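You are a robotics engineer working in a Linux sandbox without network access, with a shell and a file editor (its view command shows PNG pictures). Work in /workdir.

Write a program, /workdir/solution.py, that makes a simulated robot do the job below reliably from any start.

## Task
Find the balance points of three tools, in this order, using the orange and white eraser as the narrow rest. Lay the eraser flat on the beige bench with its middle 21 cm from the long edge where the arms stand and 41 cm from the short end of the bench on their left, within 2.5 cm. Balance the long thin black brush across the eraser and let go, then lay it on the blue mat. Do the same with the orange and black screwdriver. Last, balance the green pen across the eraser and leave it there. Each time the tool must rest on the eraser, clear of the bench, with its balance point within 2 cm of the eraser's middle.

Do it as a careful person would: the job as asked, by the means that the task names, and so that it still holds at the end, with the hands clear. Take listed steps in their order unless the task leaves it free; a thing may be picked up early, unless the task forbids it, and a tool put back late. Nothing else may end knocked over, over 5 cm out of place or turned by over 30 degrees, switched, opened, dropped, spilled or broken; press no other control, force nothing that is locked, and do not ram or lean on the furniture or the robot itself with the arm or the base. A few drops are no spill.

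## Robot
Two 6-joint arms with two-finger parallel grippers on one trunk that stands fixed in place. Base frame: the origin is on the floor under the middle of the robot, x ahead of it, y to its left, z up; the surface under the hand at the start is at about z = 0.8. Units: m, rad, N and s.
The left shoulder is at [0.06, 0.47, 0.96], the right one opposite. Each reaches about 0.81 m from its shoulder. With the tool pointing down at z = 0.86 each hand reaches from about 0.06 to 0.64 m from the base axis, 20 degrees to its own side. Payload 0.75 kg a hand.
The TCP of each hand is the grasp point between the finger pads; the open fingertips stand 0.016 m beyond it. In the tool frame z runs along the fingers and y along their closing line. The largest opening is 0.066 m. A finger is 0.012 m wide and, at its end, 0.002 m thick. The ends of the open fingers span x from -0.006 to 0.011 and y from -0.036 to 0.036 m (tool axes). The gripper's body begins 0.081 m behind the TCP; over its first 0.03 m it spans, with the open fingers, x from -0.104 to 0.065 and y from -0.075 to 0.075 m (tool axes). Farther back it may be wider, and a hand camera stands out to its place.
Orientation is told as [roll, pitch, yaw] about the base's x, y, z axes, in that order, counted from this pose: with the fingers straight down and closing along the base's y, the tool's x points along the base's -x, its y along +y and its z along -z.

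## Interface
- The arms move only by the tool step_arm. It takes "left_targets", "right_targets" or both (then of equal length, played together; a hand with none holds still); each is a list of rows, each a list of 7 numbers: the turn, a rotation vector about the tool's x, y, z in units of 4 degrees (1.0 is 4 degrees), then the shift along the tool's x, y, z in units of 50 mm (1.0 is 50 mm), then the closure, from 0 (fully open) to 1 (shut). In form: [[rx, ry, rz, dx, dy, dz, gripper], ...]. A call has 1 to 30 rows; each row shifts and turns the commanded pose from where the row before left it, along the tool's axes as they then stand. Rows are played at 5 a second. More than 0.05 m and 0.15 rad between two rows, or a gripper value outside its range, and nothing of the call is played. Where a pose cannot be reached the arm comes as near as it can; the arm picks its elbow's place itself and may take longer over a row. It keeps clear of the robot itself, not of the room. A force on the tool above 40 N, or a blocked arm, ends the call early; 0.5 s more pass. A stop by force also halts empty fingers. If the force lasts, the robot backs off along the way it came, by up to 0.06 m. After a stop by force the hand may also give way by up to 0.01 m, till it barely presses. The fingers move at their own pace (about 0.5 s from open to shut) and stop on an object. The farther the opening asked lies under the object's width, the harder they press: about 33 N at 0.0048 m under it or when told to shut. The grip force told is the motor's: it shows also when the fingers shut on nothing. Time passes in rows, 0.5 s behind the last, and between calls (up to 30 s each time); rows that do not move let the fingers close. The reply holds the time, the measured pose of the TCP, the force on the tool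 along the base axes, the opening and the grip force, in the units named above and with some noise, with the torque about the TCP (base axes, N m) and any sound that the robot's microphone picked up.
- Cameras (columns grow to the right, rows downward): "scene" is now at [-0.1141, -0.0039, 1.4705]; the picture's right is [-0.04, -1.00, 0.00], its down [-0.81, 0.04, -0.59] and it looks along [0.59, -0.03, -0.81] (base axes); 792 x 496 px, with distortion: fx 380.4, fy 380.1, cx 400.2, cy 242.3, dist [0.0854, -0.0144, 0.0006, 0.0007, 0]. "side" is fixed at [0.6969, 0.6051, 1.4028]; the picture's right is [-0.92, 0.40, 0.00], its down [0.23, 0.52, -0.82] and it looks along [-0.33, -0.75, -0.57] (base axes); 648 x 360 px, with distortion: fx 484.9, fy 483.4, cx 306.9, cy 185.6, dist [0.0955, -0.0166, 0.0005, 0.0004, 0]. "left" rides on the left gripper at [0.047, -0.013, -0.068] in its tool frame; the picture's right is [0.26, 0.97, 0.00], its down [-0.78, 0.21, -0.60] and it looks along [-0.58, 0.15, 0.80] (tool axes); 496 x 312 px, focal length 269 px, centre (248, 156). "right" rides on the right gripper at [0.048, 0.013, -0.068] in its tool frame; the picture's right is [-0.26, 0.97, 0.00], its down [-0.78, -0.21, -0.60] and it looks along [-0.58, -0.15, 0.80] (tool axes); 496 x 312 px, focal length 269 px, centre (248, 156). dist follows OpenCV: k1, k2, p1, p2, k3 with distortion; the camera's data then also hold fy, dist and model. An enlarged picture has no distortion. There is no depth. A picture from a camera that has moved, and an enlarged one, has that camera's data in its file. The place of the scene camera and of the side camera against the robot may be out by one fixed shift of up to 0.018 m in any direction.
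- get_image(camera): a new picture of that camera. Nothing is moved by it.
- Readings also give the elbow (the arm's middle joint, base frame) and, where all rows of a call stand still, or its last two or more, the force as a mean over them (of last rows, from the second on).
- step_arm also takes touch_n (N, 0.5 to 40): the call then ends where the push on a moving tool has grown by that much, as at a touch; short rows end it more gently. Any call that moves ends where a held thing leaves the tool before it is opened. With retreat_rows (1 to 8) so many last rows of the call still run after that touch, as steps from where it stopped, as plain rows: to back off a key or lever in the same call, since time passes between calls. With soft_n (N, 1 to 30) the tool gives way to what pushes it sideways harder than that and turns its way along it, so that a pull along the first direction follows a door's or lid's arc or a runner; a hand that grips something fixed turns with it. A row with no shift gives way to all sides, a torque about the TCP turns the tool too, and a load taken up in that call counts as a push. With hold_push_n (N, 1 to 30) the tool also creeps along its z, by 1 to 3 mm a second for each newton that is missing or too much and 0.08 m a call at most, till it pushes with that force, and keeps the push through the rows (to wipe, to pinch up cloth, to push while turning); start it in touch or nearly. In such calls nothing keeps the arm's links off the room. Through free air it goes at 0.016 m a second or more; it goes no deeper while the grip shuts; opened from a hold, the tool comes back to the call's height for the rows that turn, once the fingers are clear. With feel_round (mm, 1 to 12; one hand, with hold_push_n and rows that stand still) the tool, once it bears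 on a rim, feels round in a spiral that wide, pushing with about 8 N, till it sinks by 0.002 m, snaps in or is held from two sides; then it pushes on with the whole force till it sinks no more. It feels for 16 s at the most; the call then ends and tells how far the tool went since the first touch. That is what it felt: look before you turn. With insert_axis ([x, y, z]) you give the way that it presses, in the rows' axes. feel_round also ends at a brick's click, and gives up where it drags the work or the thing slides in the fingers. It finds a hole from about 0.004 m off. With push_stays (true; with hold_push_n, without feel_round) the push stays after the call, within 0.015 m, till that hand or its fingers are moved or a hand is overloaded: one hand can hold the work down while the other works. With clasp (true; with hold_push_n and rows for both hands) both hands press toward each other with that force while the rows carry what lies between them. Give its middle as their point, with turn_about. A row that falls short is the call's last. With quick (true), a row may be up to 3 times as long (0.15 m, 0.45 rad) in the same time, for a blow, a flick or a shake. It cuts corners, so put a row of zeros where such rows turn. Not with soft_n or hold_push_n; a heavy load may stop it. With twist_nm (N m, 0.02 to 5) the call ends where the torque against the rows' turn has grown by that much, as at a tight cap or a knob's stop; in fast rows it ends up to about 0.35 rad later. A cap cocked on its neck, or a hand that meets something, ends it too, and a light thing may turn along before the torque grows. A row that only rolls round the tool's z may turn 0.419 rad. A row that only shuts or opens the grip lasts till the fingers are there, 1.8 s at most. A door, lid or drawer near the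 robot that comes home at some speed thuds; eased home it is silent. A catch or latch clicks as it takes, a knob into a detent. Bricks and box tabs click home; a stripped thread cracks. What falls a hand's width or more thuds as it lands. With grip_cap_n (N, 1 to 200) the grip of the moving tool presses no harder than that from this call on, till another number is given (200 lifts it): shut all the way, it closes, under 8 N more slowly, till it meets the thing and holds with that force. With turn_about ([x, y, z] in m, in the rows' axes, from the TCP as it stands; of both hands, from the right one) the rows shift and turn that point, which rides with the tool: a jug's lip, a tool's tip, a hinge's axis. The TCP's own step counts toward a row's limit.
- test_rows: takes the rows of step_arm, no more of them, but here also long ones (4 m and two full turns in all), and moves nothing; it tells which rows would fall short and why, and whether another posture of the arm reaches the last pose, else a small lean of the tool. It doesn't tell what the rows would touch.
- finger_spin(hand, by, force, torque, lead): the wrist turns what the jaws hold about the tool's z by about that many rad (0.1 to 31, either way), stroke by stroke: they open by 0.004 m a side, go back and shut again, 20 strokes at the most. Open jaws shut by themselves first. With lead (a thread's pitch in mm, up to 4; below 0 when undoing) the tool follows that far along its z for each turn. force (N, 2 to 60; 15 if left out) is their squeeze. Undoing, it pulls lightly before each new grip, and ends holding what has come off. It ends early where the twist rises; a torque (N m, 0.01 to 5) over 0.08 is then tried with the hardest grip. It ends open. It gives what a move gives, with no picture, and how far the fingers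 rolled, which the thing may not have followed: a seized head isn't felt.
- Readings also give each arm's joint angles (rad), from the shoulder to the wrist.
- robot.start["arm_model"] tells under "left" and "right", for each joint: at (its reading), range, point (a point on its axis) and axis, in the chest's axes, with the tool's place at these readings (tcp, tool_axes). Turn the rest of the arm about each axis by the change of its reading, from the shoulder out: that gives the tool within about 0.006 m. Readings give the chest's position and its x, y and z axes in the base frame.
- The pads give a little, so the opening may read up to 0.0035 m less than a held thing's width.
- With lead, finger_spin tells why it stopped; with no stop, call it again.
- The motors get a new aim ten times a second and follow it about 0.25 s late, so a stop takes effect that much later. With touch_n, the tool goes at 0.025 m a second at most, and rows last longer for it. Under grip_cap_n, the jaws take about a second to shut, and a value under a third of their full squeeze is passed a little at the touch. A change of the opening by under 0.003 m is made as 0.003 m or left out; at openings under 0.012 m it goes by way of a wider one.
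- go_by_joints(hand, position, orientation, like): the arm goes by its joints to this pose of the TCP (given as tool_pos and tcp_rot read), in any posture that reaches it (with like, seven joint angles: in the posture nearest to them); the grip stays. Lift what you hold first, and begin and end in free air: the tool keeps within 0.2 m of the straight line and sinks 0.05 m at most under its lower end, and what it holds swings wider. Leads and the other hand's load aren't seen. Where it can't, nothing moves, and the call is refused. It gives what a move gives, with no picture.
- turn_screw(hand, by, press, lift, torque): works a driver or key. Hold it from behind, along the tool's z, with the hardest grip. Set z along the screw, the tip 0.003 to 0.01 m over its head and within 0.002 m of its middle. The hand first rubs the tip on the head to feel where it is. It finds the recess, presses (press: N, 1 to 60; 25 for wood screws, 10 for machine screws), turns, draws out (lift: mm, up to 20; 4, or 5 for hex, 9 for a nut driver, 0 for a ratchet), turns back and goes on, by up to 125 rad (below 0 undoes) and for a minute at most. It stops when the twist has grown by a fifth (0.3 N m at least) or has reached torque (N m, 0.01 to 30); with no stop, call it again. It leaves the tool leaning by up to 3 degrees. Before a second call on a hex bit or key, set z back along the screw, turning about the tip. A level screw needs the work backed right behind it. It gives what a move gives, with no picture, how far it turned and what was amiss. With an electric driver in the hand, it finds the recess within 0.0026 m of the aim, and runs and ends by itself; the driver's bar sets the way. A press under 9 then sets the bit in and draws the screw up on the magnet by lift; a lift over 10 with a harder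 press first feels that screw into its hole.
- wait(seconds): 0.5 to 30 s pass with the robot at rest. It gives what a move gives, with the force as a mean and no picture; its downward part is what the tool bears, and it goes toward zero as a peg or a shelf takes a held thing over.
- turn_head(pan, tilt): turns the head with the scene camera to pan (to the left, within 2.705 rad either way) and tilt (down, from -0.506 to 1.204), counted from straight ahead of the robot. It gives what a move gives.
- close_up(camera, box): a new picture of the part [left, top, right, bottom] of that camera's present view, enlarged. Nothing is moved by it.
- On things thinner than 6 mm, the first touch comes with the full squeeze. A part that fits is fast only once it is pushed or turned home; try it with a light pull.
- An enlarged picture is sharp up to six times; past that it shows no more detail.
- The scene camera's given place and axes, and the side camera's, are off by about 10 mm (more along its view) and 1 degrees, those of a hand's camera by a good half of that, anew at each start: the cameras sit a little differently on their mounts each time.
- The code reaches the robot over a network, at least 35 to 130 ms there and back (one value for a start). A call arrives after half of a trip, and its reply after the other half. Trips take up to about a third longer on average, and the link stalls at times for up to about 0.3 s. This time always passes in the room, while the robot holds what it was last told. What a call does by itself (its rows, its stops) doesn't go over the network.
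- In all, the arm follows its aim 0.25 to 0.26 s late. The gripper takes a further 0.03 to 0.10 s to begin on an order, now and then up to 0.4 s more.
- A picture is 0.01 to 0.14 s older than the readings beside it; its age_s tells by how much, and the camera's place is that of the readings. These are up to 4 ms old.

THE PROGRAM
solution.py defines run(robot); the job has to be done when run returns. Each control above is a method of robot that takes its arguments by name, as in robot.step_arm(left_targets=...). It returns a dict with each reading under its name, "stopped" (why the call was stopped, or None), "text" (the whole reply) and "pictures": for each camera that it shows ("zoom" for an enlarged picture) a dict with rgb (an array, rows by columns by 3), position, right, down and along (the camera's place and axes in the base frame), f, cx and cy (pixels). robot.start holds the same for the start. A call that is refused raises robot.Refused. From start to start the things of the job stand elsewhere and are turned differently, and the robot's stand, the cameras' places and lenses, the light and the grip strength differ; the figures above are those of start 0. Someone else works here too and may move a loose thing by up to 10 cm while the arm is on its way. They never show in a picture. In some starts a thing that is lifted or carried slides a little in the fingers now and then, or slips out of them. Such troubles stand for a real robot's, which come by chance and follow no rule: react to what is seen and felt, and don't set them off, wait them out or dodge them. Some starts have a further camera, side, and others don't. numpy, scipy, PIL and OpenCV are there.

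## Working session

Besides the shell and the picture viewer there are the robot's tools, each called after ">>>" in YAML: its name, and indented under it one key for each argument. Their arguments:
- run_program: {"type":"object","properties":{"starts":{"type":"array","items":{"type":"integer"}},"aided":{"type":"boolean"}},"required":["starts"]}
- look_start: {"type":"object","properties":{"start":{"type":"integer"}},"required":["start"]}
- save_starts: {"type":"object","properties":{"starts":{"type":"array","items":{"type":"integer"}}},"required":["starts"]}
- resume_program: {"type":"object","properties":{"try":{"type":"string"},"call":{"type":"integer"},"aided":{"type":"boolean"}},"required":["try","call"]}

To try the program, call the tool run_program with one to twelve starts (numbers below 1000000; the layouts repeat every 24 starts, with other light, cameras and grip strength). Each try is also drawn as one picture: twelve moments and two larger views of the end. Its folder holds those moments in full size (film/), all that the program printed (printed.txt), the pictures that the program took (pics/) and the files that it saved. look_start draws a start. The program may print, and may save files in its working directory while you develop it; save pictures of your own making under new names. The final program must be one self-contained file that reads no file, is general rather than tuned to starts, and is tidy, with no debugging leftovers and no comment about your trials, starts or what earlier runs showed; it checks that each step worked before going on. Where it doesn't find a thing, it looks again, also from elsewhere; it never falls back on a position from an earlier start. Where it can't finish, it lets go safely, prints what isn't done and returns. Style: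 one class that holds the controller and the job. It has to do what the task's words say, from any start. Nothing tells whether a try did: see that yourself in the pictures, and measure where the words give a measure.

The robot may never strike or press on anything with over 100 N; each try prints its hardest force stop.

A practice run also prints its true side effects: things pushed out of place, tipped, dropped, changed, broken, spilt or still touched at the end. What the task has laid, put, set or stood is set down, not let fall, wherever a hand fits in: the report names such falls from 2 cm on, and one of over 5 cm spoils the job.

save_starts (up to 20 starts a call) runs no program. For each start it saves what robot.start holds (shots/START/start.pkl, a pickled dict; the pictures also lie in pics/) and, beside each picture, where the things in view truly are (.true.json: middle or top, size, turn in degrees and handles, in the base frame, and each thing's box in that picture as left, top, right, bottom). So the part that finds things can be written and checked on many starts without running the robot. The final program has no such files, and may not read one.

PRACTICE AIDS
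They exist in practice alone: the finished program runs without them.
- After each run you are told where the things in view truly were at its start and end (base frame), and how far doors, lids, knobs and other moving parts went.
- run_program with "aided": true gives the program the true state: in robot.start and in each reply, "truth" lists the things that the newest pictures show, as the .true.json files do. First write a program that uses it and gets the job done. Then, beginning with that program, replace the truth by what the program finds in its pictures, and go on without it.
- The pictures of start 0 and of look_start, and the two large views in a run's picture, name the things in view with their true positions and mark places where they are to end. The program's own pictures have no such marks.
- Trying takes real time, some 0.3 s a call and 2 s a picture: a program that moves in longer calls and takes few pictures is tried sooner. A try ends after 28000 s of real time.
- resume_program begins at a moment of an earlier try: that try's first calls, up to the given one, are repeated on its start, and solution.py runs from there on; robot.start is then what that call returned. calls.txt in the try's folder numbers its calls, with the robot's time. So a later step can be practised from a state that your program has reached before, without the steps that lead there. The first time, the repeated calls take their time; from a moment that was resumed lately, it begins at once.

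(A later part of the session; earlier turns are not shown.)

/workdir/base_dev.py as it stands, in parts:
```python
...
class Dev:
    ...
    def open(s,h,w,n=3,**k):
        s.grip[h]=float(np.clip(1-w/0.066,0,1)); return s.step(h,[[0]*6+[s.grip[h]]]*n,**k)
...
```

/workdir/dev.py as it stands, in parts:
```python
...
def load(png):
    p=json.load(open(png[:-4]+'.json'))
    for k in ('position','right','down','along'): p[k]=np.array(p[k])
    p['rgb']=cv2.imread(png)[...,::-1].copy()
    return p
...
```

```bash
cd /workdir && cat src/e_move.py src/f_plan.py
```

```text
    # ---------------------------------------------------------------- moving

    def play(self, hand, steps):
        """Play steps of the commanded pose (shift and turn in the tool's axes) as rows."""
        rows = [[*map(float, step[3:] / np.radians(4)), *map(float, step[:3] / 0.05), self.closures[hand]]
                for step in steps]
        for first in range(0, len(rows), 30):
            targets = {hand + "_targets": rows[first:first + 30]}
            self.take_reading(self.robot.step_arm(grip_cap_n=GRIP_FORCE, **targets))
            if self.reading["stopped"]:
                self.aims[hand] = self.angles[hand]
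                raise Setback(f"the {hand} arm stopped: {self.reading['stopped']}")

    def aim(self, hand, postures):
        """Lead the commanded pose through these joint angles."""
        arm, steps = self.arms[hand], []
        poses = [forward(arm, angles) for angles in (self.aims[hand], *postures)]
        for before, after in zip(poses, poses[1:]):
            whole = difference(inverse(before) @ after)
            count = int(max(np.linalg.norm(whole[:3]) / 0.048, np.linalg.norm(whole[3:]) / 0.145)) + 1
            steps += [difference(inverse(nudge(whole * i / count)) @ nudge(whole * (i + 1) / count))
                      for i in range(count)]
        self.parked.discard(hand)
        self.play(hand, steps + [np.zeros(6)])
        low, high = friction_band(arm, self.angles[hand])
        self.aims[hand] = np.clip(postures[-1], self.angles[hand] - high - 0.03, self.angles[hand] - low + 0.03)

    def move(self, hand, goal, pace=0.03):
        """Move the tool straight to a true pose, leading each joint by what friction holds it back."""
        arm = self.arms[hand]
        postures = np.unwrap(backward(arm, straight_path(arm, self.pose(hand), goal, pace)), axis=0)
        postures += self.angles[hand] - postures[0]
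        lag, commands = self.angles[hand] - self.aims[hand], []
        excess = lag - np.clip(lag, *friction_band(arm, postures[0]))
        for before, after in zip(postures, postures[1:]):
            low, high = friction_band(arm, after)
            sliding = np.where(after > before, low + np.minimum(excess, 0), high + np.maximum(excess, 0))
            lag = lag + (sliding - lag) * ramp(np.abs(after - before), 0.001, 0.003)
            commands.append(after - lag)
        self.aim(hand, commands)

    def settle(self, hand, goal, tolerance=0.0015):
        """Move gently to a pose, and correct what is left of the way."""
        for _ in range(5):
            error = difference(inverse(self.pose(hand)) @ goal)
            if np.linalg.norm(error[:3]) < tolerance and np.linalg.norm(error[3:]) < 8 * tolerance:
                break
            self.move(hand, goal, 0.008)

    def relax(self, hand):
        """Ease the commands off, so that friction alone holds the arm where it is."""
        low, high = friction_band(self.arms[hand], self.angles[hand])
        self.aim(hand, [self.angles[hand] - (2 * low + high) / 3])

    def touch_down(self, hand, goal):
        """Lower the tool through a pose till it is held up, and take the load off again."""
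        self.settle(hand, raised(goal, 0.004))
        shortfall = 0
        for _ in range(8):
            height = self.pose(hand)[2, 3] - goal[2, 3] - 0.0025
            self.move(hand, raised(goal, height))
            missed = self.pose(hand)[2, 3] - goal[2, 3] - height
            shortfall = shortfall + missed if missed > 0.001 else 0
            if shortfall > 0.0035 or height < -0.007:
                break
        self.relax(hand)

    def set_opening(self, hand, width):
        closure = float(np.clip(1 - width / FULL_OPENING, 0, 1))
        if closure != self.closures[hand]:
            self.closures[hand] = closure
            self.play(hand, np.zeros((3, 6)))

    def hover(self, hand, pose, name=None):
        """Stand the hand upright, facing as this pose does: above it, or where its camera overlooks a thing."""
        ahead, shoulder = np.cross(pose[:3, 1], (0, 0, 1))[:2], self.arms[hand].shoulder[:2]
        reach = (self.pose(name)[:2, 3] - 0.08 * ahead if name else pose[:2, 3]) - shoulder
        place = shoulder + reach * np.clip(np.hypot(*reach), 0.2, 0.52) / np.hypot(*reach)
        self.move(hand, lying((*place, BENCH_Z + 0.12), np.arctan2(ahead[1], ahead[0])) @ frame(DOWN))

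    def withdraw(self, hand):
        """Lift the empty hand straight out from among the things."""
        if self.pose(hand)[2, 3] < BENCH_Z + 0.1:
            self.move(hand, raised(self.pose(hand), 0.04), 0.01)
            self.hover(hand, self.pose(hand))
        self.set_opening(hand, FULL_OPENING)

    def park(self, hand):
        if hand not in self.parked:
            self.withdraw(hand)
            self.move(hand, frame(DOWN, PARKING[hand]))
            self.aims[hand] = backward(self.arms[hand], frame(DOWN, PARKING[hand])[None])[0]
            self.take_reading(self.robot.go_by_joints(hand=hand, position=list(PARKING[hand]), orientation=[0, 0, 0],
                                                      like=list(self.reading[hand + "_joint angles"])))
            self.parked.add(hand)

    # ---------------------------------------------------------------- planning

    def spot(self):
        """The eraser's wanted pose, with its length across the bench."""
        return self.pose("bench") @ frame(None, (SPOT_FROM_FRONT - RAIL_WIDTH, -SPOT_FROM_LEFT, AXIS_HEIGHT["eraser"]))

    def mat_inset(self, points):
        """How far points lie inside the mat's edges."""
        return (np.array(MAT_SIZE[:2]) / 2 - np.abs(apply(inverse(self.pose("mat")), points)[..., :2])).min(axis=-1)

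    def spot_distance(self, points, half_length):
        """How far points lie from the strip that the eraser and a tool across it take up."""
        beyond = np.abs(apply(inverse(self.spot()), points)[..., :2]) - (0.031, half_length)
        return np.linalg.norm(np.maximum(beyond, 0), axis=-1)

    def gap(self, name, poses, other):
        """The gap, seen from above, between a thing at these poses and another where it lies."""
        axis = apply(self.pose(other), spine(other))[:, :2]
        distances = cKDTree(axis).query(apply(poses, spine(name))[..., :2])[0]
        return distances.min(axis=-1) - (WIDTH[name] + WIDTH[other]) / 2

    def crowding(self, name, poses):
        """The cost of laying a thing at these poses for its nearness to everything else."""
        gaps = [self.gap(name, poses, other) for other in self.others(name)]
        distances = cKDTree(self.clutter).query(apply(poses, spine(name)), distance_upper_bound=0.07)[0]
        gap = np.min(gaps + [distances.min(axis=1) - WIDTH[name] / 2], axis=0)
        return np.where(gap > 0.008, 4 * ramp(gap, 0.04, 0.008) ** 2, np.inf)

    def spot_goals(self, name):
        turns = np.radians([0, 15, -15])
        poses = np.array([self.spot() @ lying((0, 0, 0), angle + flip) for flip in (0, np.pi) for angle in turns])
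        return SimpleNamespace(support="bench", poses=poses, costs=np.tile(6 * np.abs(turns), 2))

    def balance_goals(self, name):
        eraser = self.pose("eraser")
        above = (*eraser[:2, 3], BENCH_Z + 2 * AXIS_HEIGHT["eraser"] + AXIS_HEIGHT[name])
        poses = np.array([lying(above, heading_of(eraser) + angle) @ frame(None, (-self.balance_points[name], 0, 0))
                          for angle in (np.pi / 2, -np.pi / 2)])
        gap = np.min([self.gap(name, poses, other) for other in TOOLS if other != name], axis=0)
        return SimpleNamespace(support="eraser", poses=poses, costs=3 * ramp(gap, 0.02, 0))

    def mat_goals(self, name):
        """Poses on the mat; the brush leaves the screwdriver's best place free."""
        places = box(np.arange(-0.1, 0.101, 0.01), np.arange(-0.07, 0.071, 0.01), (MAT_SIZE[2] / 2,))
        poses = self.pose("mat") @ np.array([resting(name, place, heading) for place in places
                                             for heading in np.radians(np.arange(0, 360, 15))])
        points = apply(poses, spine(name))
        inset = self.mat_inset(points).min(axis=1) - WIDTH[name] / 4
        costs = self.crowding(name, poses) + 3 * ramp(inset, 0.025, 0) ** 2 + 250 * np.maximum(-inset, 0)
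        if name == "brush" and "screwdriver" not in self.balanced:
            later = self.mat_goals("screwdriver")
            best = np.argmin(np.min([self.laying_costs(grasp, later) for grasp in self.grasps("screwdriver")], axis=0))
            distances = cKDTree(apply(later.poses[best], spine("screwdriver"))).query(points)[0].min(axis=1)
            costs = costs + 5 * ramp(distances, 0.055, 0.035)
        return SimpleNamespace(support="mat", poses=poses, costs=costs)

    def free_goals(self, name):
        """Poses on the bare bench, away from its edges and from the eraser's spot."""
        places = box(np.arange(0.03, 0.36, 0.025), -np.arange(0.06, 0.85, 0.03), (0,))
        poses = np.array([resting(name, place, heading) for place in places
                          for heading in np.radians(np.arange(0, 360, 30))])
        margin = (apply(poses, spine(name))[..., :2] * (1, -1)).min(axis=(1, 2))
        poses, margin = self.pose("bench") @ poses[margin > 0], margin[margin > 0]
        points = apply(poses, spine(name))
        free = (self.spot_distance(points, 0.1).min(axis=1) > 0.035) & (self.mat_inset(points).max(axis=1) < -0.02)
        costs = self.crowding(name, poses[free]) + ramp(margin[free], 0.04, 0)
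        return SimpleNamespace(support="bench", poses=poses[free], costs=costs)

    def relay_goals(self, name, goals):
        """Free poses, each with the cost of taking the thing on from there to a goal."""
        relays = self.free_goals(name)
        relays.costs += np.min([strain(self.arms[grasp.hand], relays.poses @ grasp.pose)
                                + self.laying_costs(grasp, goals).min() for grasp in self.grasps(name)], axis=0)
        return relays

    def grasps(self, name):
        """Ways to hold a thing by its sides: the tool's pose in the thing's frame, and a cost."""
        balance, depth = np.clip(self.balance_points[name], *GRIP_STRETCH[name]), min(AXIS_HEIGHT[name], 0.009)
        tips = corners_of(fingers(0, DARK))
        for way, tilt in itertools.product((1, -1), np.radians([0, 10, 18, 25, 31, 36, 40])):
            rotation = turn([0, 0, (way < 0) * np.pi]) @ turn([0, -tilt, 0]) @ DOWN
            height = -depth - (tips @ rotation[2]).min()
            for along in np.unique(np.clip(balance - way * np.array([-0.024, 0, 0.024, 0.05]), *GRIP_STRETCH[name])):
                pose = frame(rotation, (along - rotation[0] @ (0.003, 0, 0.011), 0, height))
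                cost = (tilt / 0.35) ** 2 + ((way * (balance - along) - 0.008) / 0.03) ** 2
                for hand in HANDS:
                    yield SimpleNamespace(hand=hand, pose=pose, cost=cost)

    def laying_costs(self, grasp, goals):
        arm = self.arms[grasp.hand]
        wrists = apply(goals.poses, [grasp.pose[:3, 3] - arm.last * grasp.pose[:3, 2]])[:, 0]
        near = np.isfinite(goals.costs) & (np.linalg.norm(wrists - arm.shoulder, axis=1) < arm.upper + arm.fore)
        costs = np.full(len(near), np.inf)
        if near.any():
            costs[near] = grasp.cost + goals.costs[near] + strain(arm, goals.poses[near] @ grasp.pose)
        return costs

    def obstacles(self, name):
        """What the hand must keep off while it handles a thing."""
        things = np.vstack([apply(self.pose(other), self.clouds[other]) for other in self.others(name)])
        everything = np.vstack([things, self.clutter])
        return SimpleNamespace(things=cKDTree(things), clutter=cKDTree(self.clutter),
                               plan=cKDTree(everything[:, :2]), heights=everything[:, 2])

    def room(self, name, pose, obstacles):
        """The cost of having the hand open round a thing at this pose, and the opening to use."""
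        choices = []
        for spare, cost in ((0.028, 0), (0.02, 0.3), (0.012, 1.5)):
            opening = WIDTH[name] + spare
            if opening not in self.clouds:
                pieces = fingers(opening, DARK)
                self.clouds[opening] = np.vstack([cloud(pieces[::4], 0.004), cloud(pieces, 0.012), self.clouds["hand"]])
            points = apply(pose, self.clouds[opening])
            points = points[points[:, 2] < BENCH_Z + CLUTTER_HEIGHT + 0.02]
            to_things, to_clutter = (tree.query(points, distance_upper_bound=0.02)[0].min()
                                     for tree in (obstacles.things, obstacles.clutter))
            choices.append((cost + 10 * ramp(to_things, 0.009, 0.001) ** 2 + 20 * ramp(to_clutter, 0.02, 0.004) ** 2,
                            opening))
            if choices[-1][0] < cost + 0.2:
                break
        return min(choices)

    def carry_height(self, name, grasp, start, end, obstacles):
        """How high a thing's underside must ride over the bench; infinite if the arm can't follow."""
        arm = self.arms[grasp.hand]
        path = straight_path(arm, start, end, 0.015)
        if len(path) > 4 and not np.isfinite(strain(arm, path[2:-2])).all():
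            return np.inf
        swept = apply(path @ inverse(grasp.pose), spine(name)).reshape(-1, 3)[:, :2]
        under = cKDTree(swept).query(obstacles.plan.data, distance_upper_bound=WIDTH[name] / 2 + 0.012)[0]
        return np.max(obstacles.heights[np.isfinite(under)], initial=BENCH_Z + 0.004) - BENCH_Z + 0.014

    def plan(self, name, goals, grasps):
        """The cheapest way to take a thing to one of the goals, or None."""
        obstacles, lies = self.obstacles(name), unrolled(self.pose(name))
        detours = 2 * np.linalg.norm(apply(goals.poses, spine(name)) - apply(lies, spine(name)), axis=2).max(axis=1)
        candidates = []
        for grasp in grasps:
            start = lies @ grasp.pose
            cost = 0 if self.holder[name] else strain(self.arms[grasp.hand], start[None])[0]
            if np.isfinite(cost):
                crowded, opening = self.room(name, start, obstacles)
                costs = cost + crowded + detours + self.laying_costs(grasp, goals)
                candidates += [SimpleNamespace(cost=costs[i], grasp=grasp, opening=opening, goal=goals.poses[i])
                               for i in np.argsort(costs)[:40] if np.isfinite(costs[i])]
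        best, least = None, np.inf
        for plan in sorted(candidates, key=lambda plan: plan.cost)[:200]:
            if plan.cost < least:
                end = plan.goal @ plan.grasp.pose
                height = self.carry_height(name, plan.grasp, lies @ plan.grasp.pose, end, obstacles)
                plan.cost += self.room(name, end, obstacles)[0] + (max(height - 0.027, 0) / 0.015) ** 2
                if plan.cost < least:
                    best, least = plan, plan.cost
                    best.support, best.on_support = goals.support, inverse(self.pose(goals.support)) @ plan.goal
        return best
```

```bash
cd /workdir && cat src/g_job.py src/z_dev.py; cat ed.py lg.sh x_notes.py x_res.py
```

```text
    # ---------------------------------------------------------------- handling

    def underside(self, name):
        """How high a thing's or a hand's lowest point is over the bench."""
        return apply(self.pose(name), corners_of(self.pieces(name)))[:, 2].min() - BENCH_Z

    def approach(self, name, grasp, opening):
        """Close in to just above a thing, looking at each stage; tell whether it has stayed where it was."""
        hand, expected = grasp.hand, self.pose(name)

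        def has_stayed(allowed):
            if not (self.look(hand, name) or self.look("scene", name)):
                raise Setback(f"the {name} isn't where it was")
            shift = np.abs(apply(self.pose(name), spine(name)) - apply(expected, spine(name))).max()
            return shift < allowed and on_edge(name, self.pose(name)) == on_edge(name, expected)

        self.park(HANDS[hand == "left"])
        self.withdraw(hand)
        self.hover(hand, unrolled(expected) @ grasp.pose, name)
        if not has_stayed(0.012):
            return False
        self.move(hand, raised(unrolled(self.pose(name)) @ grasp.pose, 0.055), 0.02)
        self.set_opening(hand, opening)
        if not has_stayed(0.02):
            return False
        self.settle(hand, raised(unrolled(self.pose(name)) @ grasp.pose, 2 * AXIS_HEIGHT[name] + 0.008), 0.003)
        return has_stayed(0.02)

    def pick(self, name, plan):
        """Grip a thing that the hand stands over, and lift it a little."""
        hand, target = plan.grasp.hand, unrolled(self.pose(name)) @ plan.grasp.pose
        if apply(target, corners_of(self.pieces(hand)))[:, 2].min() < BENCH_Z + 0.0045:
            self.touch_down(hand, target)
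        else:
            self.settle(hand, raised(target, -0.001))
        self.dev_note("pre-grip", hand, name)  #DEV
        in_hand = difference(plan.grasp.pose @ inverse(self.pose(hand)) @ self.pose(name)) * (1, 0, 1, 0, 1, 0)
        self.set_opening(hand, 0)
        self.jostle(name)
        self.assume(name, self.pose(hand) @ inverse(plan.grasp.pose) @ nudge(in_hand), HELD_ERROR, hand)
        self.dev_note("gripped", hand, name)  #DEV
        self.check_grip(name)
        self.move(hand, raised(self.pose(hand), 0.016), 0.006)
        self.check_hold(name)

    def roll_flat(self, name):
        """Roll over a thing that stands on its narrow side, by drawing the fingertips across its top."""
        stands = unrolled(self.pose(name))
        grasp = min(self.grasps(name), key=lambda it: it.cost + strain(self.arms[it.hand], stands[None] @ it.pose)[0])
        pushes = [frame(None, side * WIDTH[name] * stands[:3, 1] - (0, 0, 0.004)) for side in (-1, 1)]
        push = max(pushes, key=lambda it: min(self.gap(name, it @ stands, other) for other in self.others(name)))
        if self.approach(name, grasp, FULL_OPENING):
            top = raised(unrolled(self.pose(name)) @ grasp.pose, AXIS_HEIGHT[name] + WIDTH[name] / 2)
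            self.move(grasp.hand, raised(top, 0.01))
            self.set_opening(grasp.hand, 0)
            self.touch_down(grasp.hand, top)
            self.dev_note("on top", grasp.hand, name)  #DEV
            self.move(grasp.hand, push @ self.pose(grasp.hand), 0.003)
            self.dev_note("rolled", grasp.hand, name)  #DEV
            self.assume_resting(name, push @ stands)
            self.survey()

    def jostle(self, name):
        """Allow for the things next to this one having been brushed."""
        for other in self.others(name):
            if self.gap(name, self.pose(name), other) < 0.03:
                self.loosen(other, JOSTLE_ERROR)

    def check_grip(self, name):
        if self.opening(self.holder[name]) < 0.003:
            raise Setback(f"the {name} isn't in the fingers")

    def check_hold(self, name, *also):
        """See how a thing sits in the fingers, and where these other things are; return those that show."""
        self.check_grip(name)
        self.loosen(name, SLIDE_ERROR)
        found = self.look(self.holder[name], name, *also) + self.look("scene", name, *also)
        if name not in found:
            raise Setback(f"the {name} doesn't show in the fingers")
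        return found

    def present_grasp(self, name):
        """How a thing is held now, leaving out any roll about its own axis."""
        hand = self.holder[name]
        pose = inverse(self.pose(name)) @ self.pose(hand)
        roll = np.arctan(pose[2, 1] / pose[1, 1])
        return SimpleNamespace(hand=hand, pose=frame(turn([-roll, 0, 0])) @ pose, cost=0)

    def carry(self, name, goal):
        """Carry a held thing low over whatever is in the way, to above its goal."""
        grasp = self.present_grasp(name)
        end = goal @ grasp.pose
        height = self.carry_height(name, grasp, self.pose(grasp.hand), end, self.obstacles(name))
        if not np.isfinite(height):
            raise Setback(f"the {name} can't be carried as it is held")
        for pose, pace in ((self.pose(name), 0.008), (goal, 0.016)):
            riding = lying((*pose[:2, 3], BENCH_Z + AXIS_HEIGHT[name] + height), heading_of(pose), pitch_of(goal))
            self.move(grasp.hand, riding @ grasp.pose, pace)

    def lay(self, name, plan):
        """Carry a held thing to its goal, line it up by sight, set it down and let go."""
        hand = self.holder[name]
        watched = [] if plan.support == "bench" else [plan.support]

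        def target():
            goal = self.pose(plan.support) @ plan.on_support
            if np.linalg.norm(goal[:2, 3] - plan.goal[:2, 3]) > 0.015:
                raise Setback(f"the {plan.support} has moved")
            goal = lying((*goal[:2, 3], plan.goal[2, 3]), heading_of(goal), pitch_of(plan.goal))
            return goal @ self.present_grasp(name).pose

        self.carry(name, plan.goal)
        found = self.check_hold(name, *watched)
        if plan.support == "eraser":
            self.settle(hand, raised(target(), 0.006))
            if "eraser" not in found + self.check_hold(name, "eraser"):
                raise Setback("the eraser isn't where it was")
            self.settle(hand, raised(target(), 0.003))
            self.dev_note("over", hand, name)  #DEV
            for _ in range(3):
                if self.pose(hand)[2, 3] > target()[2, 3] + 0.0005:
                    self.move(hand, target())
            self.relax(hand)
        else:
            self.touch_down(hand, target())
        self.check_grip(name)
        self.dev_note("set", hand, name)  #DEV
        self.let_go(name)

    def let_go(self, name):
        hand = self.holder[name]
        opening = self.room(name, self.pose(hand), self.obstacles(name))[1]
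        self.jostle(name)
        self.assume_resting(name, self.pose(name))
        self.set_opening(hand, max(self.opening(hand) + 0.006, 0.014))
        self.dev_note("loosed", hand, name)  #DEV
        self.set_opening(hand, opening)
        self.dev_note("opened", hand, name)  #DEV
        self.withdraw(hand)

    def bring(self, name, make_goals):
        """Take a thing to one of its goals, by way of a free place if no single grip serves."""
        relayed = False
        for _ in range(8):
            if on_edge(name, self.pose(name)):
                self.roll_flat(name)
                continue
            goals, grasps = make_goals(name), list(self.grasps(name))
            plan = direct = self.plan(name, goals, grasps)
            if not direct or (direct.cost > 7 and not relayed):
                relay = self.plan(name, self.relay_goals(name, goals), grasps)
                if relay and (not direct or relay.cost + 4 < direct.cost):
                    plan = relay
            if not plan:
                raise Setback(f"the {name} or its place is out of reach")
            if self.approach(name, plan.grasp, plan.opening):
                self.pick(name, plan)
                self.lay(name, plan)
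                self.hover(plan.grasp.hand, self.pose(plan.grasp.hand), name)
                self.take_reading(self.robot.wait(seconds=3 if plan.support == "eraser" else 0.5))
                names = [name, "eraser"] if plan.support == "eraser" else [name]
                if name not in self.look(plan.grasp.hand, *names) + self.look("scene", *names):
                    raise Setback(f"the {name} isn't where it was laid")
                if plan is direct:
                    return
                relayed = True
        raise Setback(f"the {name} hasn't got to its place")

    def free_hands(self):
        """Set down whatever is still held, at the nearest free place or else right below."""
        for name in LOOSE:
            hand = self.holder.get(name)
            if not hand:
                continue
            try:
                self.check_hold(name)
                plan = self.plan(name, self.free_goals(name), [self.present_grasp(name)])
                if plan:
                    self.lay(name, plan)
            except Setback as setback:
                print(f"Setback: {setback}.")
            if self.holder[name]:
                if self.opening(hand) > 0.003:
                    self.touch_down(hand, raised(self.pose(hand), -min(self.underside(name), self.underside(hand))))
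                self.let_go(name)

    # ---------------------------------------------------------------- the job

    def eraser_in_place(self):
        eraser = self.pose("eraser")
        return np.linalg.norm(eraser[:2, 3] - self.spot()[:2, 3]) < 0.014 and not on_edge("eraser", eraser)

    def on_mat(self, name):
        return self.mat_inset(self.pose(name)[:3, 3]) > 0.018 and not on_edge(name, self.pose(name))

    def rests_balanced(self, name):
        point = apply(self.pose(name), (self.balance_points[name], 0, 0))
        return self.underside(name) > 0.0035 and np.linalg.norm(point[:2] - self.pose("eraser")[:2, 3]) < 0.016

    def balance(self, name):
        """Lay a tool across the eraser; if it tips, its balance point lies toward the low end."""
        self.bring(name, self.balance_goals)
        if self.rests_balanced(name):
            self.balanced.add(name)
            print(f"The {name} balances {1000 * self.balance_points[name]:+.0f} mm from its middle toward its tip.")
        elif abs(pitch_of(self.pose(name))) > 0.08:
            self.balance_points[name] -= 0.006 * np.sign(pitch_of(self.pose(name)))
            print(f"The {name} tipped; trying a point nearer its low end.")

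    def next_step(self):
        """What to do next as things now lie: a function and its arguments, or None when all is done."""
        for name in TOOLS[:2]:
            if name in self.balanced and not self.on_mat(name):
                return self.bring, name, self.mat_goals
        due = next((name for name in TOOLS[:2] if name not in self.balanced), "pen")
        in_place = self.eraser_in_place()
        if in_place and due in self.balanced and self.rests_balanced(due):
            return None
        for name in TOOLS:
            distance = self.spot_distance(apply(self.pose(name), spine(name)), 0.011 if name == due else 0.075).min()
            on_eraser = self.gap(name, self.pose(name), "eraser") < -0.008
            if (distance < WIDTH[name] / 2 + 0.016 or on_eraser) and (name != due or not in_place):
                return self.bring, name, self.free_goals
        return (self.balance, due) if in_place else (self.bring, "eraser", self.spot_goals)

    def undone(self):
        """The parts of the job that aren't done, in words."""
        if self.missing():
            return [f"the {name} isn't found" for name in self.missing()]
        parts = [f"the {name} hasn't been balanced" for name in TOOLS[:2] if name not in self.balanced]
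        parts += [f"the {name} isn't on the mat" for name in TOOLS[:2] if not self.on_mat(name)]
        parts += [] if self.eraser_in_place() else ["the eraser isn't at its spot"]
        return parts + ([] if self.rests_balanced("pen") else ["the pen isn't balanced"])

    def run(self):
        for hand in HANDS:
            self.hand_view(hand, self.robot.start["pictures"][hand])
        unsure, setbacks = True, 0
        for _ in range(MAX_STEPS):
            try:
                if unsure or not self.next_step():
                    self.free_hands()
                    self.survey()
                    unsure = False
                step = self.next_step()
                if not step:
                    print("Done: the brush and the screwdriver lie on the mat, and the pen is balanced.")
                    return
                step[0](*step[1:])
                setbacks = 0
            except (Setback, self.robot.Refused) as setback:
                print(f"Setback: {setback}.")
                unsure, setbacks = True, setbacks + 1
                if setbacks > 5:
                    break
        try:
            self.free_hands()
            for hand in HANDS:
                self.park(hand)
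        except (Setback, self.robot.Refused) as setback:
            print(f"Setback: {setback}.")
        print("Not done: " + "; ".join(self.undone()) + ".")


def run(robot):
    BalanceJob(robot).run()


# ---- development wrapper
import os, time, pickle, traceback
np.set_printoptions(precision=1, suppress=True, linewidth=220)
UU = np.r_[[1000] * 3, [57.3] * 3]
class Spy:
    def __init__(s, r):
        s._r = r; s.start = r.start; s.Refused = r.Refused; s.truth = {}; s.n = 0; s.upd(r.start)
    def upd(s, r):
        for t in r.get('truth', []) or []:
            if 'centre' in t: s.truth[t['name'].split()[-1]] = dict(t, n=s.n)
            elif t['name'] == 'test bench': s.truth['bench'] = dict(centre=[0.255, t['top'][1] + .86, .8], yaw=0, tilt=0, n=s.n)
        return r
    def __getattr__(s, k):
        def f(**a):
            s.n += 1
            return s.upd(getattr(s._r, k)(**a))
        return f
class DevJob(BalanceJob):
    NOTES = False
    def __init__(s, r):
        s.f = open('dev.txt', 'w', buffering=1); s.im = None; os.makedirs('ov', exist_ok=True); super().__init__(Spy(r))
    def dev(s, t): print(f"[{s.robot.n:3d} {s.reading['time']:5.0f}] {t}", file=s.f)
    def make_view(s, camera, picture):
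        v = super().make_view(camera, picture); v.n = s.robot.n; v.k = 1.6 if camera in HANDS else 1
        v.im = cv2.resize(np.uint8(v.rgb[..., ::-1]), None, fx=v.k, fy=v.k)
        c, _ = cv2.findContours(np.uint8(s.cover(v, HANDS, 0)), cv2.RETR_LIST, cv2.CHAIN_APPROX_NONE)
        cv2.drawContours(v.im, [np.int32(k * v.k) for k in c], -1, (255, 0, 255), 1)
        cv2.putText(v.im, f'{v.n} {camera}', (5, 25), 0, .8, (0, 0, 255), 2); s.flush(v)
        return v
    def flush(s, v): cv2.imwrite(f'ov_{v.n:03d}_{v.camera}.jpg', v.im)
    def dev_fit(s, v, name, hidden, pose, edges, matched, surprise):
        s.dev(f"      fit {v.camera} {name} {matched}/{edges.sought} m{surprise:.0f}")
        ok = matched >= max(25, .5 * edges.sought) and surprise <= 45
        for p in edge_points(v.lens, pose, s.pieces(name), hidden)[1]:
            cv2.circle(v.im, tuple(int(x) for x in ((p + .5) * v.k - .5) * 16), 14, (255, 255, 0) if ok else (0, 0, 255), -1, cv2.LINE_AA, 4)
        s.flush(v)
    def dev_dump(s, v, name, hidden):
        with open('fits.pkl', 'ab') as f: pickle.dump((v.n, v.camera, name, s.holder[name], inverse(s.camera_pose(v)) @ s.pose(name) @ nudge(s.state[s.blocks['flaw']]), v.lens.f, v.lens.centre, cv2.imencode('.png', np.uint8(hidden))[1], cv2.imencode('.png', np.uint8(v.rgb))[1] if name in ('screwdriver', 'pen') and s.NOTES else None), f)
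    def where(s, n):
        p = s.pose(n); t = s.robot.truth.get(n)
        o = f"{n} {p[:3, 3] * 1000} h{np.degrees(heading_of(p)):.1f} p{np.degrees(np.arcsin(p[2, 0])):.1f}" + (' EDGE' if on_edge(n, p) else '')
        if t: o += f" ERR {(p[:3, 3] - t['centre']) * 1000} h{np.degrees(wrap(heading_of(p) - np.radians(t.get('yaw', 0)))):.1f} tilt {t.get('tilt')} {t.get('foot_top_z')}" + ('' if t['n'] == s.robot.n else ' (old)')
        if s.holder.get(n): q = inverse(s.pose(s.holder[n])) @ p; o += f" inhand {q[:3, 3] * 1000} {q[1:3, 0] * 57.3}"
        return o
    def look(s, camera, *names):
        r = super().look(camera, *names)
        for n in names: s.dev(f"  look {camera} {'' if n in r else 'MISSED '}{s.where(n)}")
        return r
    def dev_note(s, tag, hand, name):
        if s.NOTES and s.robot.truth: s.make_view(hand, s.robot.get_image(camera=hand)['pictures'][hand])
        T = s.robot.truth
        s.dev(f" {tag} {hand} w{s.opening(hand) * 1000:.1f} g{s.reading[hand + '_grip_force']} tips {s.underside(hand) * 1000:.1f} F{s.reading[hand + '_force']} {s.where(name)}" + (f" TRUE {T[name]['centre']} {T[name].get('yaw')} eraser {T['eraser']['centre']} {T['eraser'].get('yaw')}" if s.NOTES and T else ''))
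    def move(s, hand, goal, pace=0.03):
        d = (goal[:3, 3] - s.pose(hand)[:3, 3]) * 1000
        super().move(hand, goal, pace); p = s.pose(hand)
        s.dev(f"    move {hand} by {d} err {(p[:3, 3] - goal[:3, 3]) * 1000} {difference(inverse(goal) @ p)[3:] * 57.3} tips {s.underside(hand) * 1000:.1f} F{s.reading[hand + '_force']} lag {(s.angles[hand] - s.aims[hand]) * 1000} w{s.opening(hand) * 1000:.1f}")
    def take_reading(s, r):
        super().take_reading(r)
        x = [l for l in r['text'].split('\n') if not l.startswith(('left', 'right', 'time', 'chest', 'head', 'truth'))]
        if r['stopped'] or x: s.dev(f"!! {r['stopped']} {str(x)[:300]}")
    def plan(s, name, goals, grasps):
        t = time.process_time(); p = super().plan(name, goals, grasps)
        if p: g = p.grasp.pose; s.dev(f"plan {name}->{goals.support} cost {p.cost:.1f} {p.grasp.hand} at {g[:3, 3] * 1000} way {-np.sign(g[0, 0])} tilt {np.degrees(np.arccos(-g[2, 2])):.0f} open {p.opening * 1000:.0f} goal {p.goal[:3, 3] * 1000} h{np.degrees(heading_of(p.goal)):.0f} q {backward(s.arms[p.grasp.hand], np.array([s.pose(name) @ g, p.goal @ g]))[:, 2:].round(2).tolist()} ({time.process_time() - t:.1f}s)")
        else: s.dev(f"plan {name}->{goals.support} none")
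        return p
    def survey(s):
        s.dev('SURVEY'); super().survey(); s.dev('  ' + s.where('bench'))
    def balance(s, name):
        super().balance(name); T = s.robot.truth
        e = apply(inverse(s.pose(name)), s.pose('eraser')[:3, 3]) * 1000
        o = f"BAL {name} {name in s.balanced} under {s.underside(name) * 1000:.1f} pitch {np.degrees(np.arcsin(s.pose(name)[2, 0])):.1f} eraser at {e[:2]}"
        if T: o += f" true {(apply(inverse(lying(T[name]['centre'], np.radians(T[name].get('yaw', 0)))), T['eraser']['centre']) * 1000)[:2]} tilt {T[name].get('tilt')} {T[name]['foot_top_z']}"
        s.dev(o); print(o)
def run(robot):
    J = DevJob(robot)
    try: J.run()
    finally:
        for h in HANDS: J.dev(f"{h} joints {J.state[J.blocks[h, 'joints']] * 57.3} mount {J.state[J.blocks[h, 'mount']] * UU}")
        J.dev(f"cpu {time.process_time():.0f}")
def sub(f, a, b, n=1):
    s = open('/workdir/src/'+f).read()
    assert s.count(a) >= 1, (f, a)
    assert n == 0 or s.count(a) == n, (f, a, s.count(a))
    open('/workdir/src/'+f, 'w').write(s.replace(a, b))
def block(f, start, end, new):
    s = open('/workdir/src/'+f).read()
    a = s.index(start); b = s.index(end, a + 1) if end else len(s)
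    open('/workdir/src/'+f, 'w').write(s[:a] + new + s[b:])
#!/bin/bash
# lg.sh run from to [exclude-regex]
awk -v a=$2 -v b=$3 '{n=substr($0,2,4)+0} n>=a && n<=b' runs/$1/dev.txt | grep -v "${4:-      fit\|locate\|search}" | sed 's/  */ /g; s/ lag \[[^]]*\]//' | cut -c1-${W:-230}
DevJob.NOTES=True
DevJob.NOTES=True
_init=DevJob.__init__
def _i(s,r):
    st=dict(r.start); st['pictures']=dict(st.get('pictures',{}))
    for c in ('scene','left','right'):
        if c not in st['pictures']: st['pictures'][c]=r.get_image(camera=c)['pictures'][c]
    if 'arm_model' not in st: st['arm_model']=ARM_MODEL
    class RR:
        start=st; Refused=r.Refused
        def __getattr__(s,k): return getattr(r,k)
    _init(s,RR()); s.balanced=set(DONE)
DevJob.__init__=_i
ARM_MODEL = {'left': {'at': [0.94911, 0.51749, 0.0, 0.92206, 0.00052, 1.71758, 0.94719], 'range': [[-3.05433, 3.05433], [-1.81514, 1.22173], [0.0, 0.0], [0.03491, 3.10669], [-3.05433, 3.05433], [-1.8326, 2.19911], [-3.05433, 3.05433]], 'point': [[0.06, 0.47, -0.0481], [0.06, 0.47, 0.0], [0.06, 0.47, 0.0], [0.1766, 0.3073, 0.2313], [0.2921, 0.1461, 0.2574], [0.3498, 0.0655, 0.2705], [0.3488, 0.0668, 0.1658]], 'axis': [[0.0, 0.0, -1.0], [0.8129, 0.5825, 0.0], [0.0, 0.0, 0.0], [0.8129, 0.5825, 0.0], [-0.5774, 0.8059, -0.1309], [0.8129, 0.5824, -0.0005], [0.0095, -0.0123, 0.9999]], 'slides': [False, False, False, False, False, False, False], 'tcp': [0.348, 0.068, 0.0708], 'tool_axes': [[-1.0, 0.0011, 0.0087], [0.0012, 0.9999, 0.0123], [-0.0087, 0.0123, -0.9999]]}, 'right': {'at': [0.87633, 0.1419, 0.0, 1.32244, 0.00192, 1.68878, 0.87528], 'range': [[-3.05433, 3.05433], [-1.81514, 1.22173], [0.0, 0.0], [0.03491, 3.10669], [-3.05433, 3.05433], [-1.8326, 2.19911], [-3.05433, 3.05433]], 'point': [[0.06, -0.47, -0.048], [0.06, -0.47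, 0.0], [0.06, -0.47, 0.0], [0.1249, -0.3921, 0.2886], [0.2522, -0.2393, 0.3098], [0.3158, -0.1629, 0.3204], [0.3149, -0.1637, 0.2157]], 'axis': [[0.0, 0.0, 1.0], [-0.7684, 0.64, 0.0], [0.0, 0.0, 0.0], [-0.7684, 0.64, 0.0], [0.6364, 0.764, 0.1062], [-0.7685, 0.6399, 0.0019], [-0.0089, -0.0076, -0.9999]], 'slides': [False, False, False, False, False, False, False], 'tcp': [0.3141, -0.1644, 0.1207], 'tool_axes': [[-1.0, -0.0003, 0.0081], [-0.0004, 1.0, -0.0076], [-0.0081, -0.0076, -0.9999]]}}
```

```bash
cd /workdir && python3 - <<'E'
import json,glob
for f in sorted(glob.glob('shots/*/pics/*scene*.true.json'))[:3]:
    d=json.load(open(f))
    for t in (d if isinstance(d,list) else d.get('things',d)):
        if 'screw' in str(t): print(f,t)
E
ls runs | tail -20; cat t7.py; ls shots
```

```text
shots/0/pics/000_scene.true.json {'name': 'cross screwdriver', 'centre': [0.321, 0.198, 0.815], 'size': [0.204, 0.034, 0.031], 'yaw': 180.0, 'tilt': 0, 'foot_top_z': [0.8, 0.831], 'handles': [[0.378, 0.198, 0.815]], 'box': [275, 219, 297, 311]}
shots/1/pics/000_scene.true.json {'name': 'cross screwdriver', 'centre': [0.4, 0.247, 0.815], 'size': [0.204, 0.034, 0.031], 'yaw': 180.0, 'tilt': 0, 'foot_top_z': [0.8, 0.831], 'handles': [[0.457, 0.247, 0.815]], 'box': [304, 230, 323, 295]}
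shots/10/pics/000_scene.true.json {'name': 'cross screwdriver', 'centre': [0.458, 0.351, 0.815], 'size': [0.204, 0.034, 0.031], 'yaw': -180.0, 'tilt': 0, 'foot_top_z': [0.8, 0.831], 'handles': [[0.514, 0.351, 0.815]], 'box': [311, 176, 349, 245]}
005_start1
005_start2
005_start3
006_start0
006_start1
006_start3
007_start0
007_start3
007_start7
008_start1
008_start10
008_start2
008_start8
009_start1
010_start1
010_start11
010_start4
010_start5
010_start6
010_start9
# shape regression from dumped fits
import sys, pickle, glob, core
from core import *
np.set_printoptions(precision=2, suppress=True, linewidth=200)
name=sys.argv[1]; D=[]
for f in sorted(glob.glob('runs/010_start*/fits.pkl')):
    if 'start9' in f: continue
    fh=open(f,'rb'); k=0
    while True:
        try: n,cam,nm,holder,pose,fl,c,hid,rgb=pickle.load(fh)
        except EOFError: break
        if nm!=name or rgb is None: continue
        k+=1
        if k%2 or k>26: continue
        D.append([cam,pose,SimpleNamespace(f=fl,centre=c),hid,rgb])
print(len(D),'views')
def view(d):
    rgb=np.float32(cv2.imdecode(d[4],1)); return SimpleNamespace(rgb=rgb,lens=d[2],shares=colour_shares(rgb,np.ones(rgb.shape[:2],bool))),cv2.imdecode(d[3],0)>0
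power,st=SHAPES[name]; cols=[s[3] for s in st]; ns=len(st); NH=int(sys.argv[2]); K=[int(k) for k in sys.argv[3:]]
P0=np.r_[[s[0] for s in st],[(s[1]+s[2])/2*1.03 for s in st],np.zeros(2*len(K))]; P=P0.copy()
def harm(a): return np.array([f(k*a) for k in K for f in (np.cos,np.sin)]).reshape(2*len(K),len(a)).T
def mk(P):
    a=(np.arange(36)+.5)*np.pi/18; c=np.c_[np.cos(a),np.sin(a)]; sec=c*(1+harm(a)@P[2*ns:])[:,None]
    rings=[np.c_[np.full(36,P[i]),(sec if i<NH else c)*P[ns+i]]/1000 for i in range(ns)]
    return [(np.vstack(rings[i:i+2]),cols[i]) for i in range(ns-1)]
cur=[d[1] for d in D]
for it in range(7):
    n=len(P); H=np.diag(np.r_[np.full(ns,.5),np.full(ns,.3),np.full(2*len(K),100)]); g=H@(P0-P)
    a=np.zeros(n); a[0]=1; H+=300*np.outer(a,a); g+=300*a*(P0[0]-P[0]); a=np.zeros(n); a[ns-1]=1; H+=300*np.outer(a,a); g+=300*a*(P0[ns-1]-P[ns-1])
    for i in range(ns-1):
        if P0[i+1]-P0[i]<.5: a=np.zeros(n); a[i]=-1; a[i+1]=1; H+=1e4*np.outer(a,a)
    pcs=mk(P); sh={'scene':[],'hand':[]}; rms=[]
    for j,d in enumerate(D):
        v,hid=view(d); e=match_edges(v,cur[j],pcs,hid,6 if it<2 else 4)
        if len(e.points)<30: continue
        m,S,noise=edge_errors(v.lens,cur[j],e); sh['scene' if d[0]=='scene' else 'hand'].append((np.abs(m)<2.5*noise).sum()/e.sought); rms.append(np.mean(np.minimum((m/noise)**2,9)))
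        w=min(1,60/len(m))/(noise**2+m**2/2); p=e.points*1000; i=np.clip(np.searchsorted(P[:ns],p[:,0])-1,0,ns-2); t=np.clip((p[:,0]-P[i])/(P[i+1]-P[i]),0,1)
        r=np.hypot(p[:,1],p[:,2]); ang=np.arctan2(p[:,2],p[:,1]); sr=(S[:,1]*np.cos(ang)+S[:,2]*np.sin(ang))/1000; sx=S[:,0]/1000
        Jm=np.zeros((len(m),n)); R=np.arange(len(m))
        Jm[R,i]+=sx*(1-t); Jm[R,i+1]+=sx*t; Jm[R,ns+i]+=sr*(1-t); Jm[R,ns+i+1]+=sr*t
        Jm[:,2*ns:]=harm(ang)*(sr*r*((i<NH)*(1-t)+(i+1<NH)*t))[:,None]
        pr=np.diag(1/np.array([.002,.002,.002,.04,.02,.02])**2); off=difference(inverse(cur[j])@d[1])
        A=np.linalg.inv(S.T*w@S+pr); B=S.T*w@Jm; b=S.T*w@m+pr@off
        H+=Jm.T*w@Jm-B.T@A@B; g+=Jm.T*w@m-B.T@A@b; d[5:]=[(A,B,b)]
    dP=np.linalg.solve(H,g); P+=dP
    for j,d in enumerate(D):
        if len(d)>5: A,B,b=d[5]; cur[j]=cur[j]@nudge(A@(b-B@dP))
    print(it,{k:round(np.mean(v),3) for k,v in sh.items()},round(np.sqrt(np.mean(rms)),3))
print([(round(float(P[i]),1),round(float(P[ns+i]),1)) for i in range(ns)]); print(dict(zip(K,(P[2*ns:].reshape(-1,2)*100).round(1).tolist())))
0
1
10
11
2
3
4
5
6
7
8
9
```

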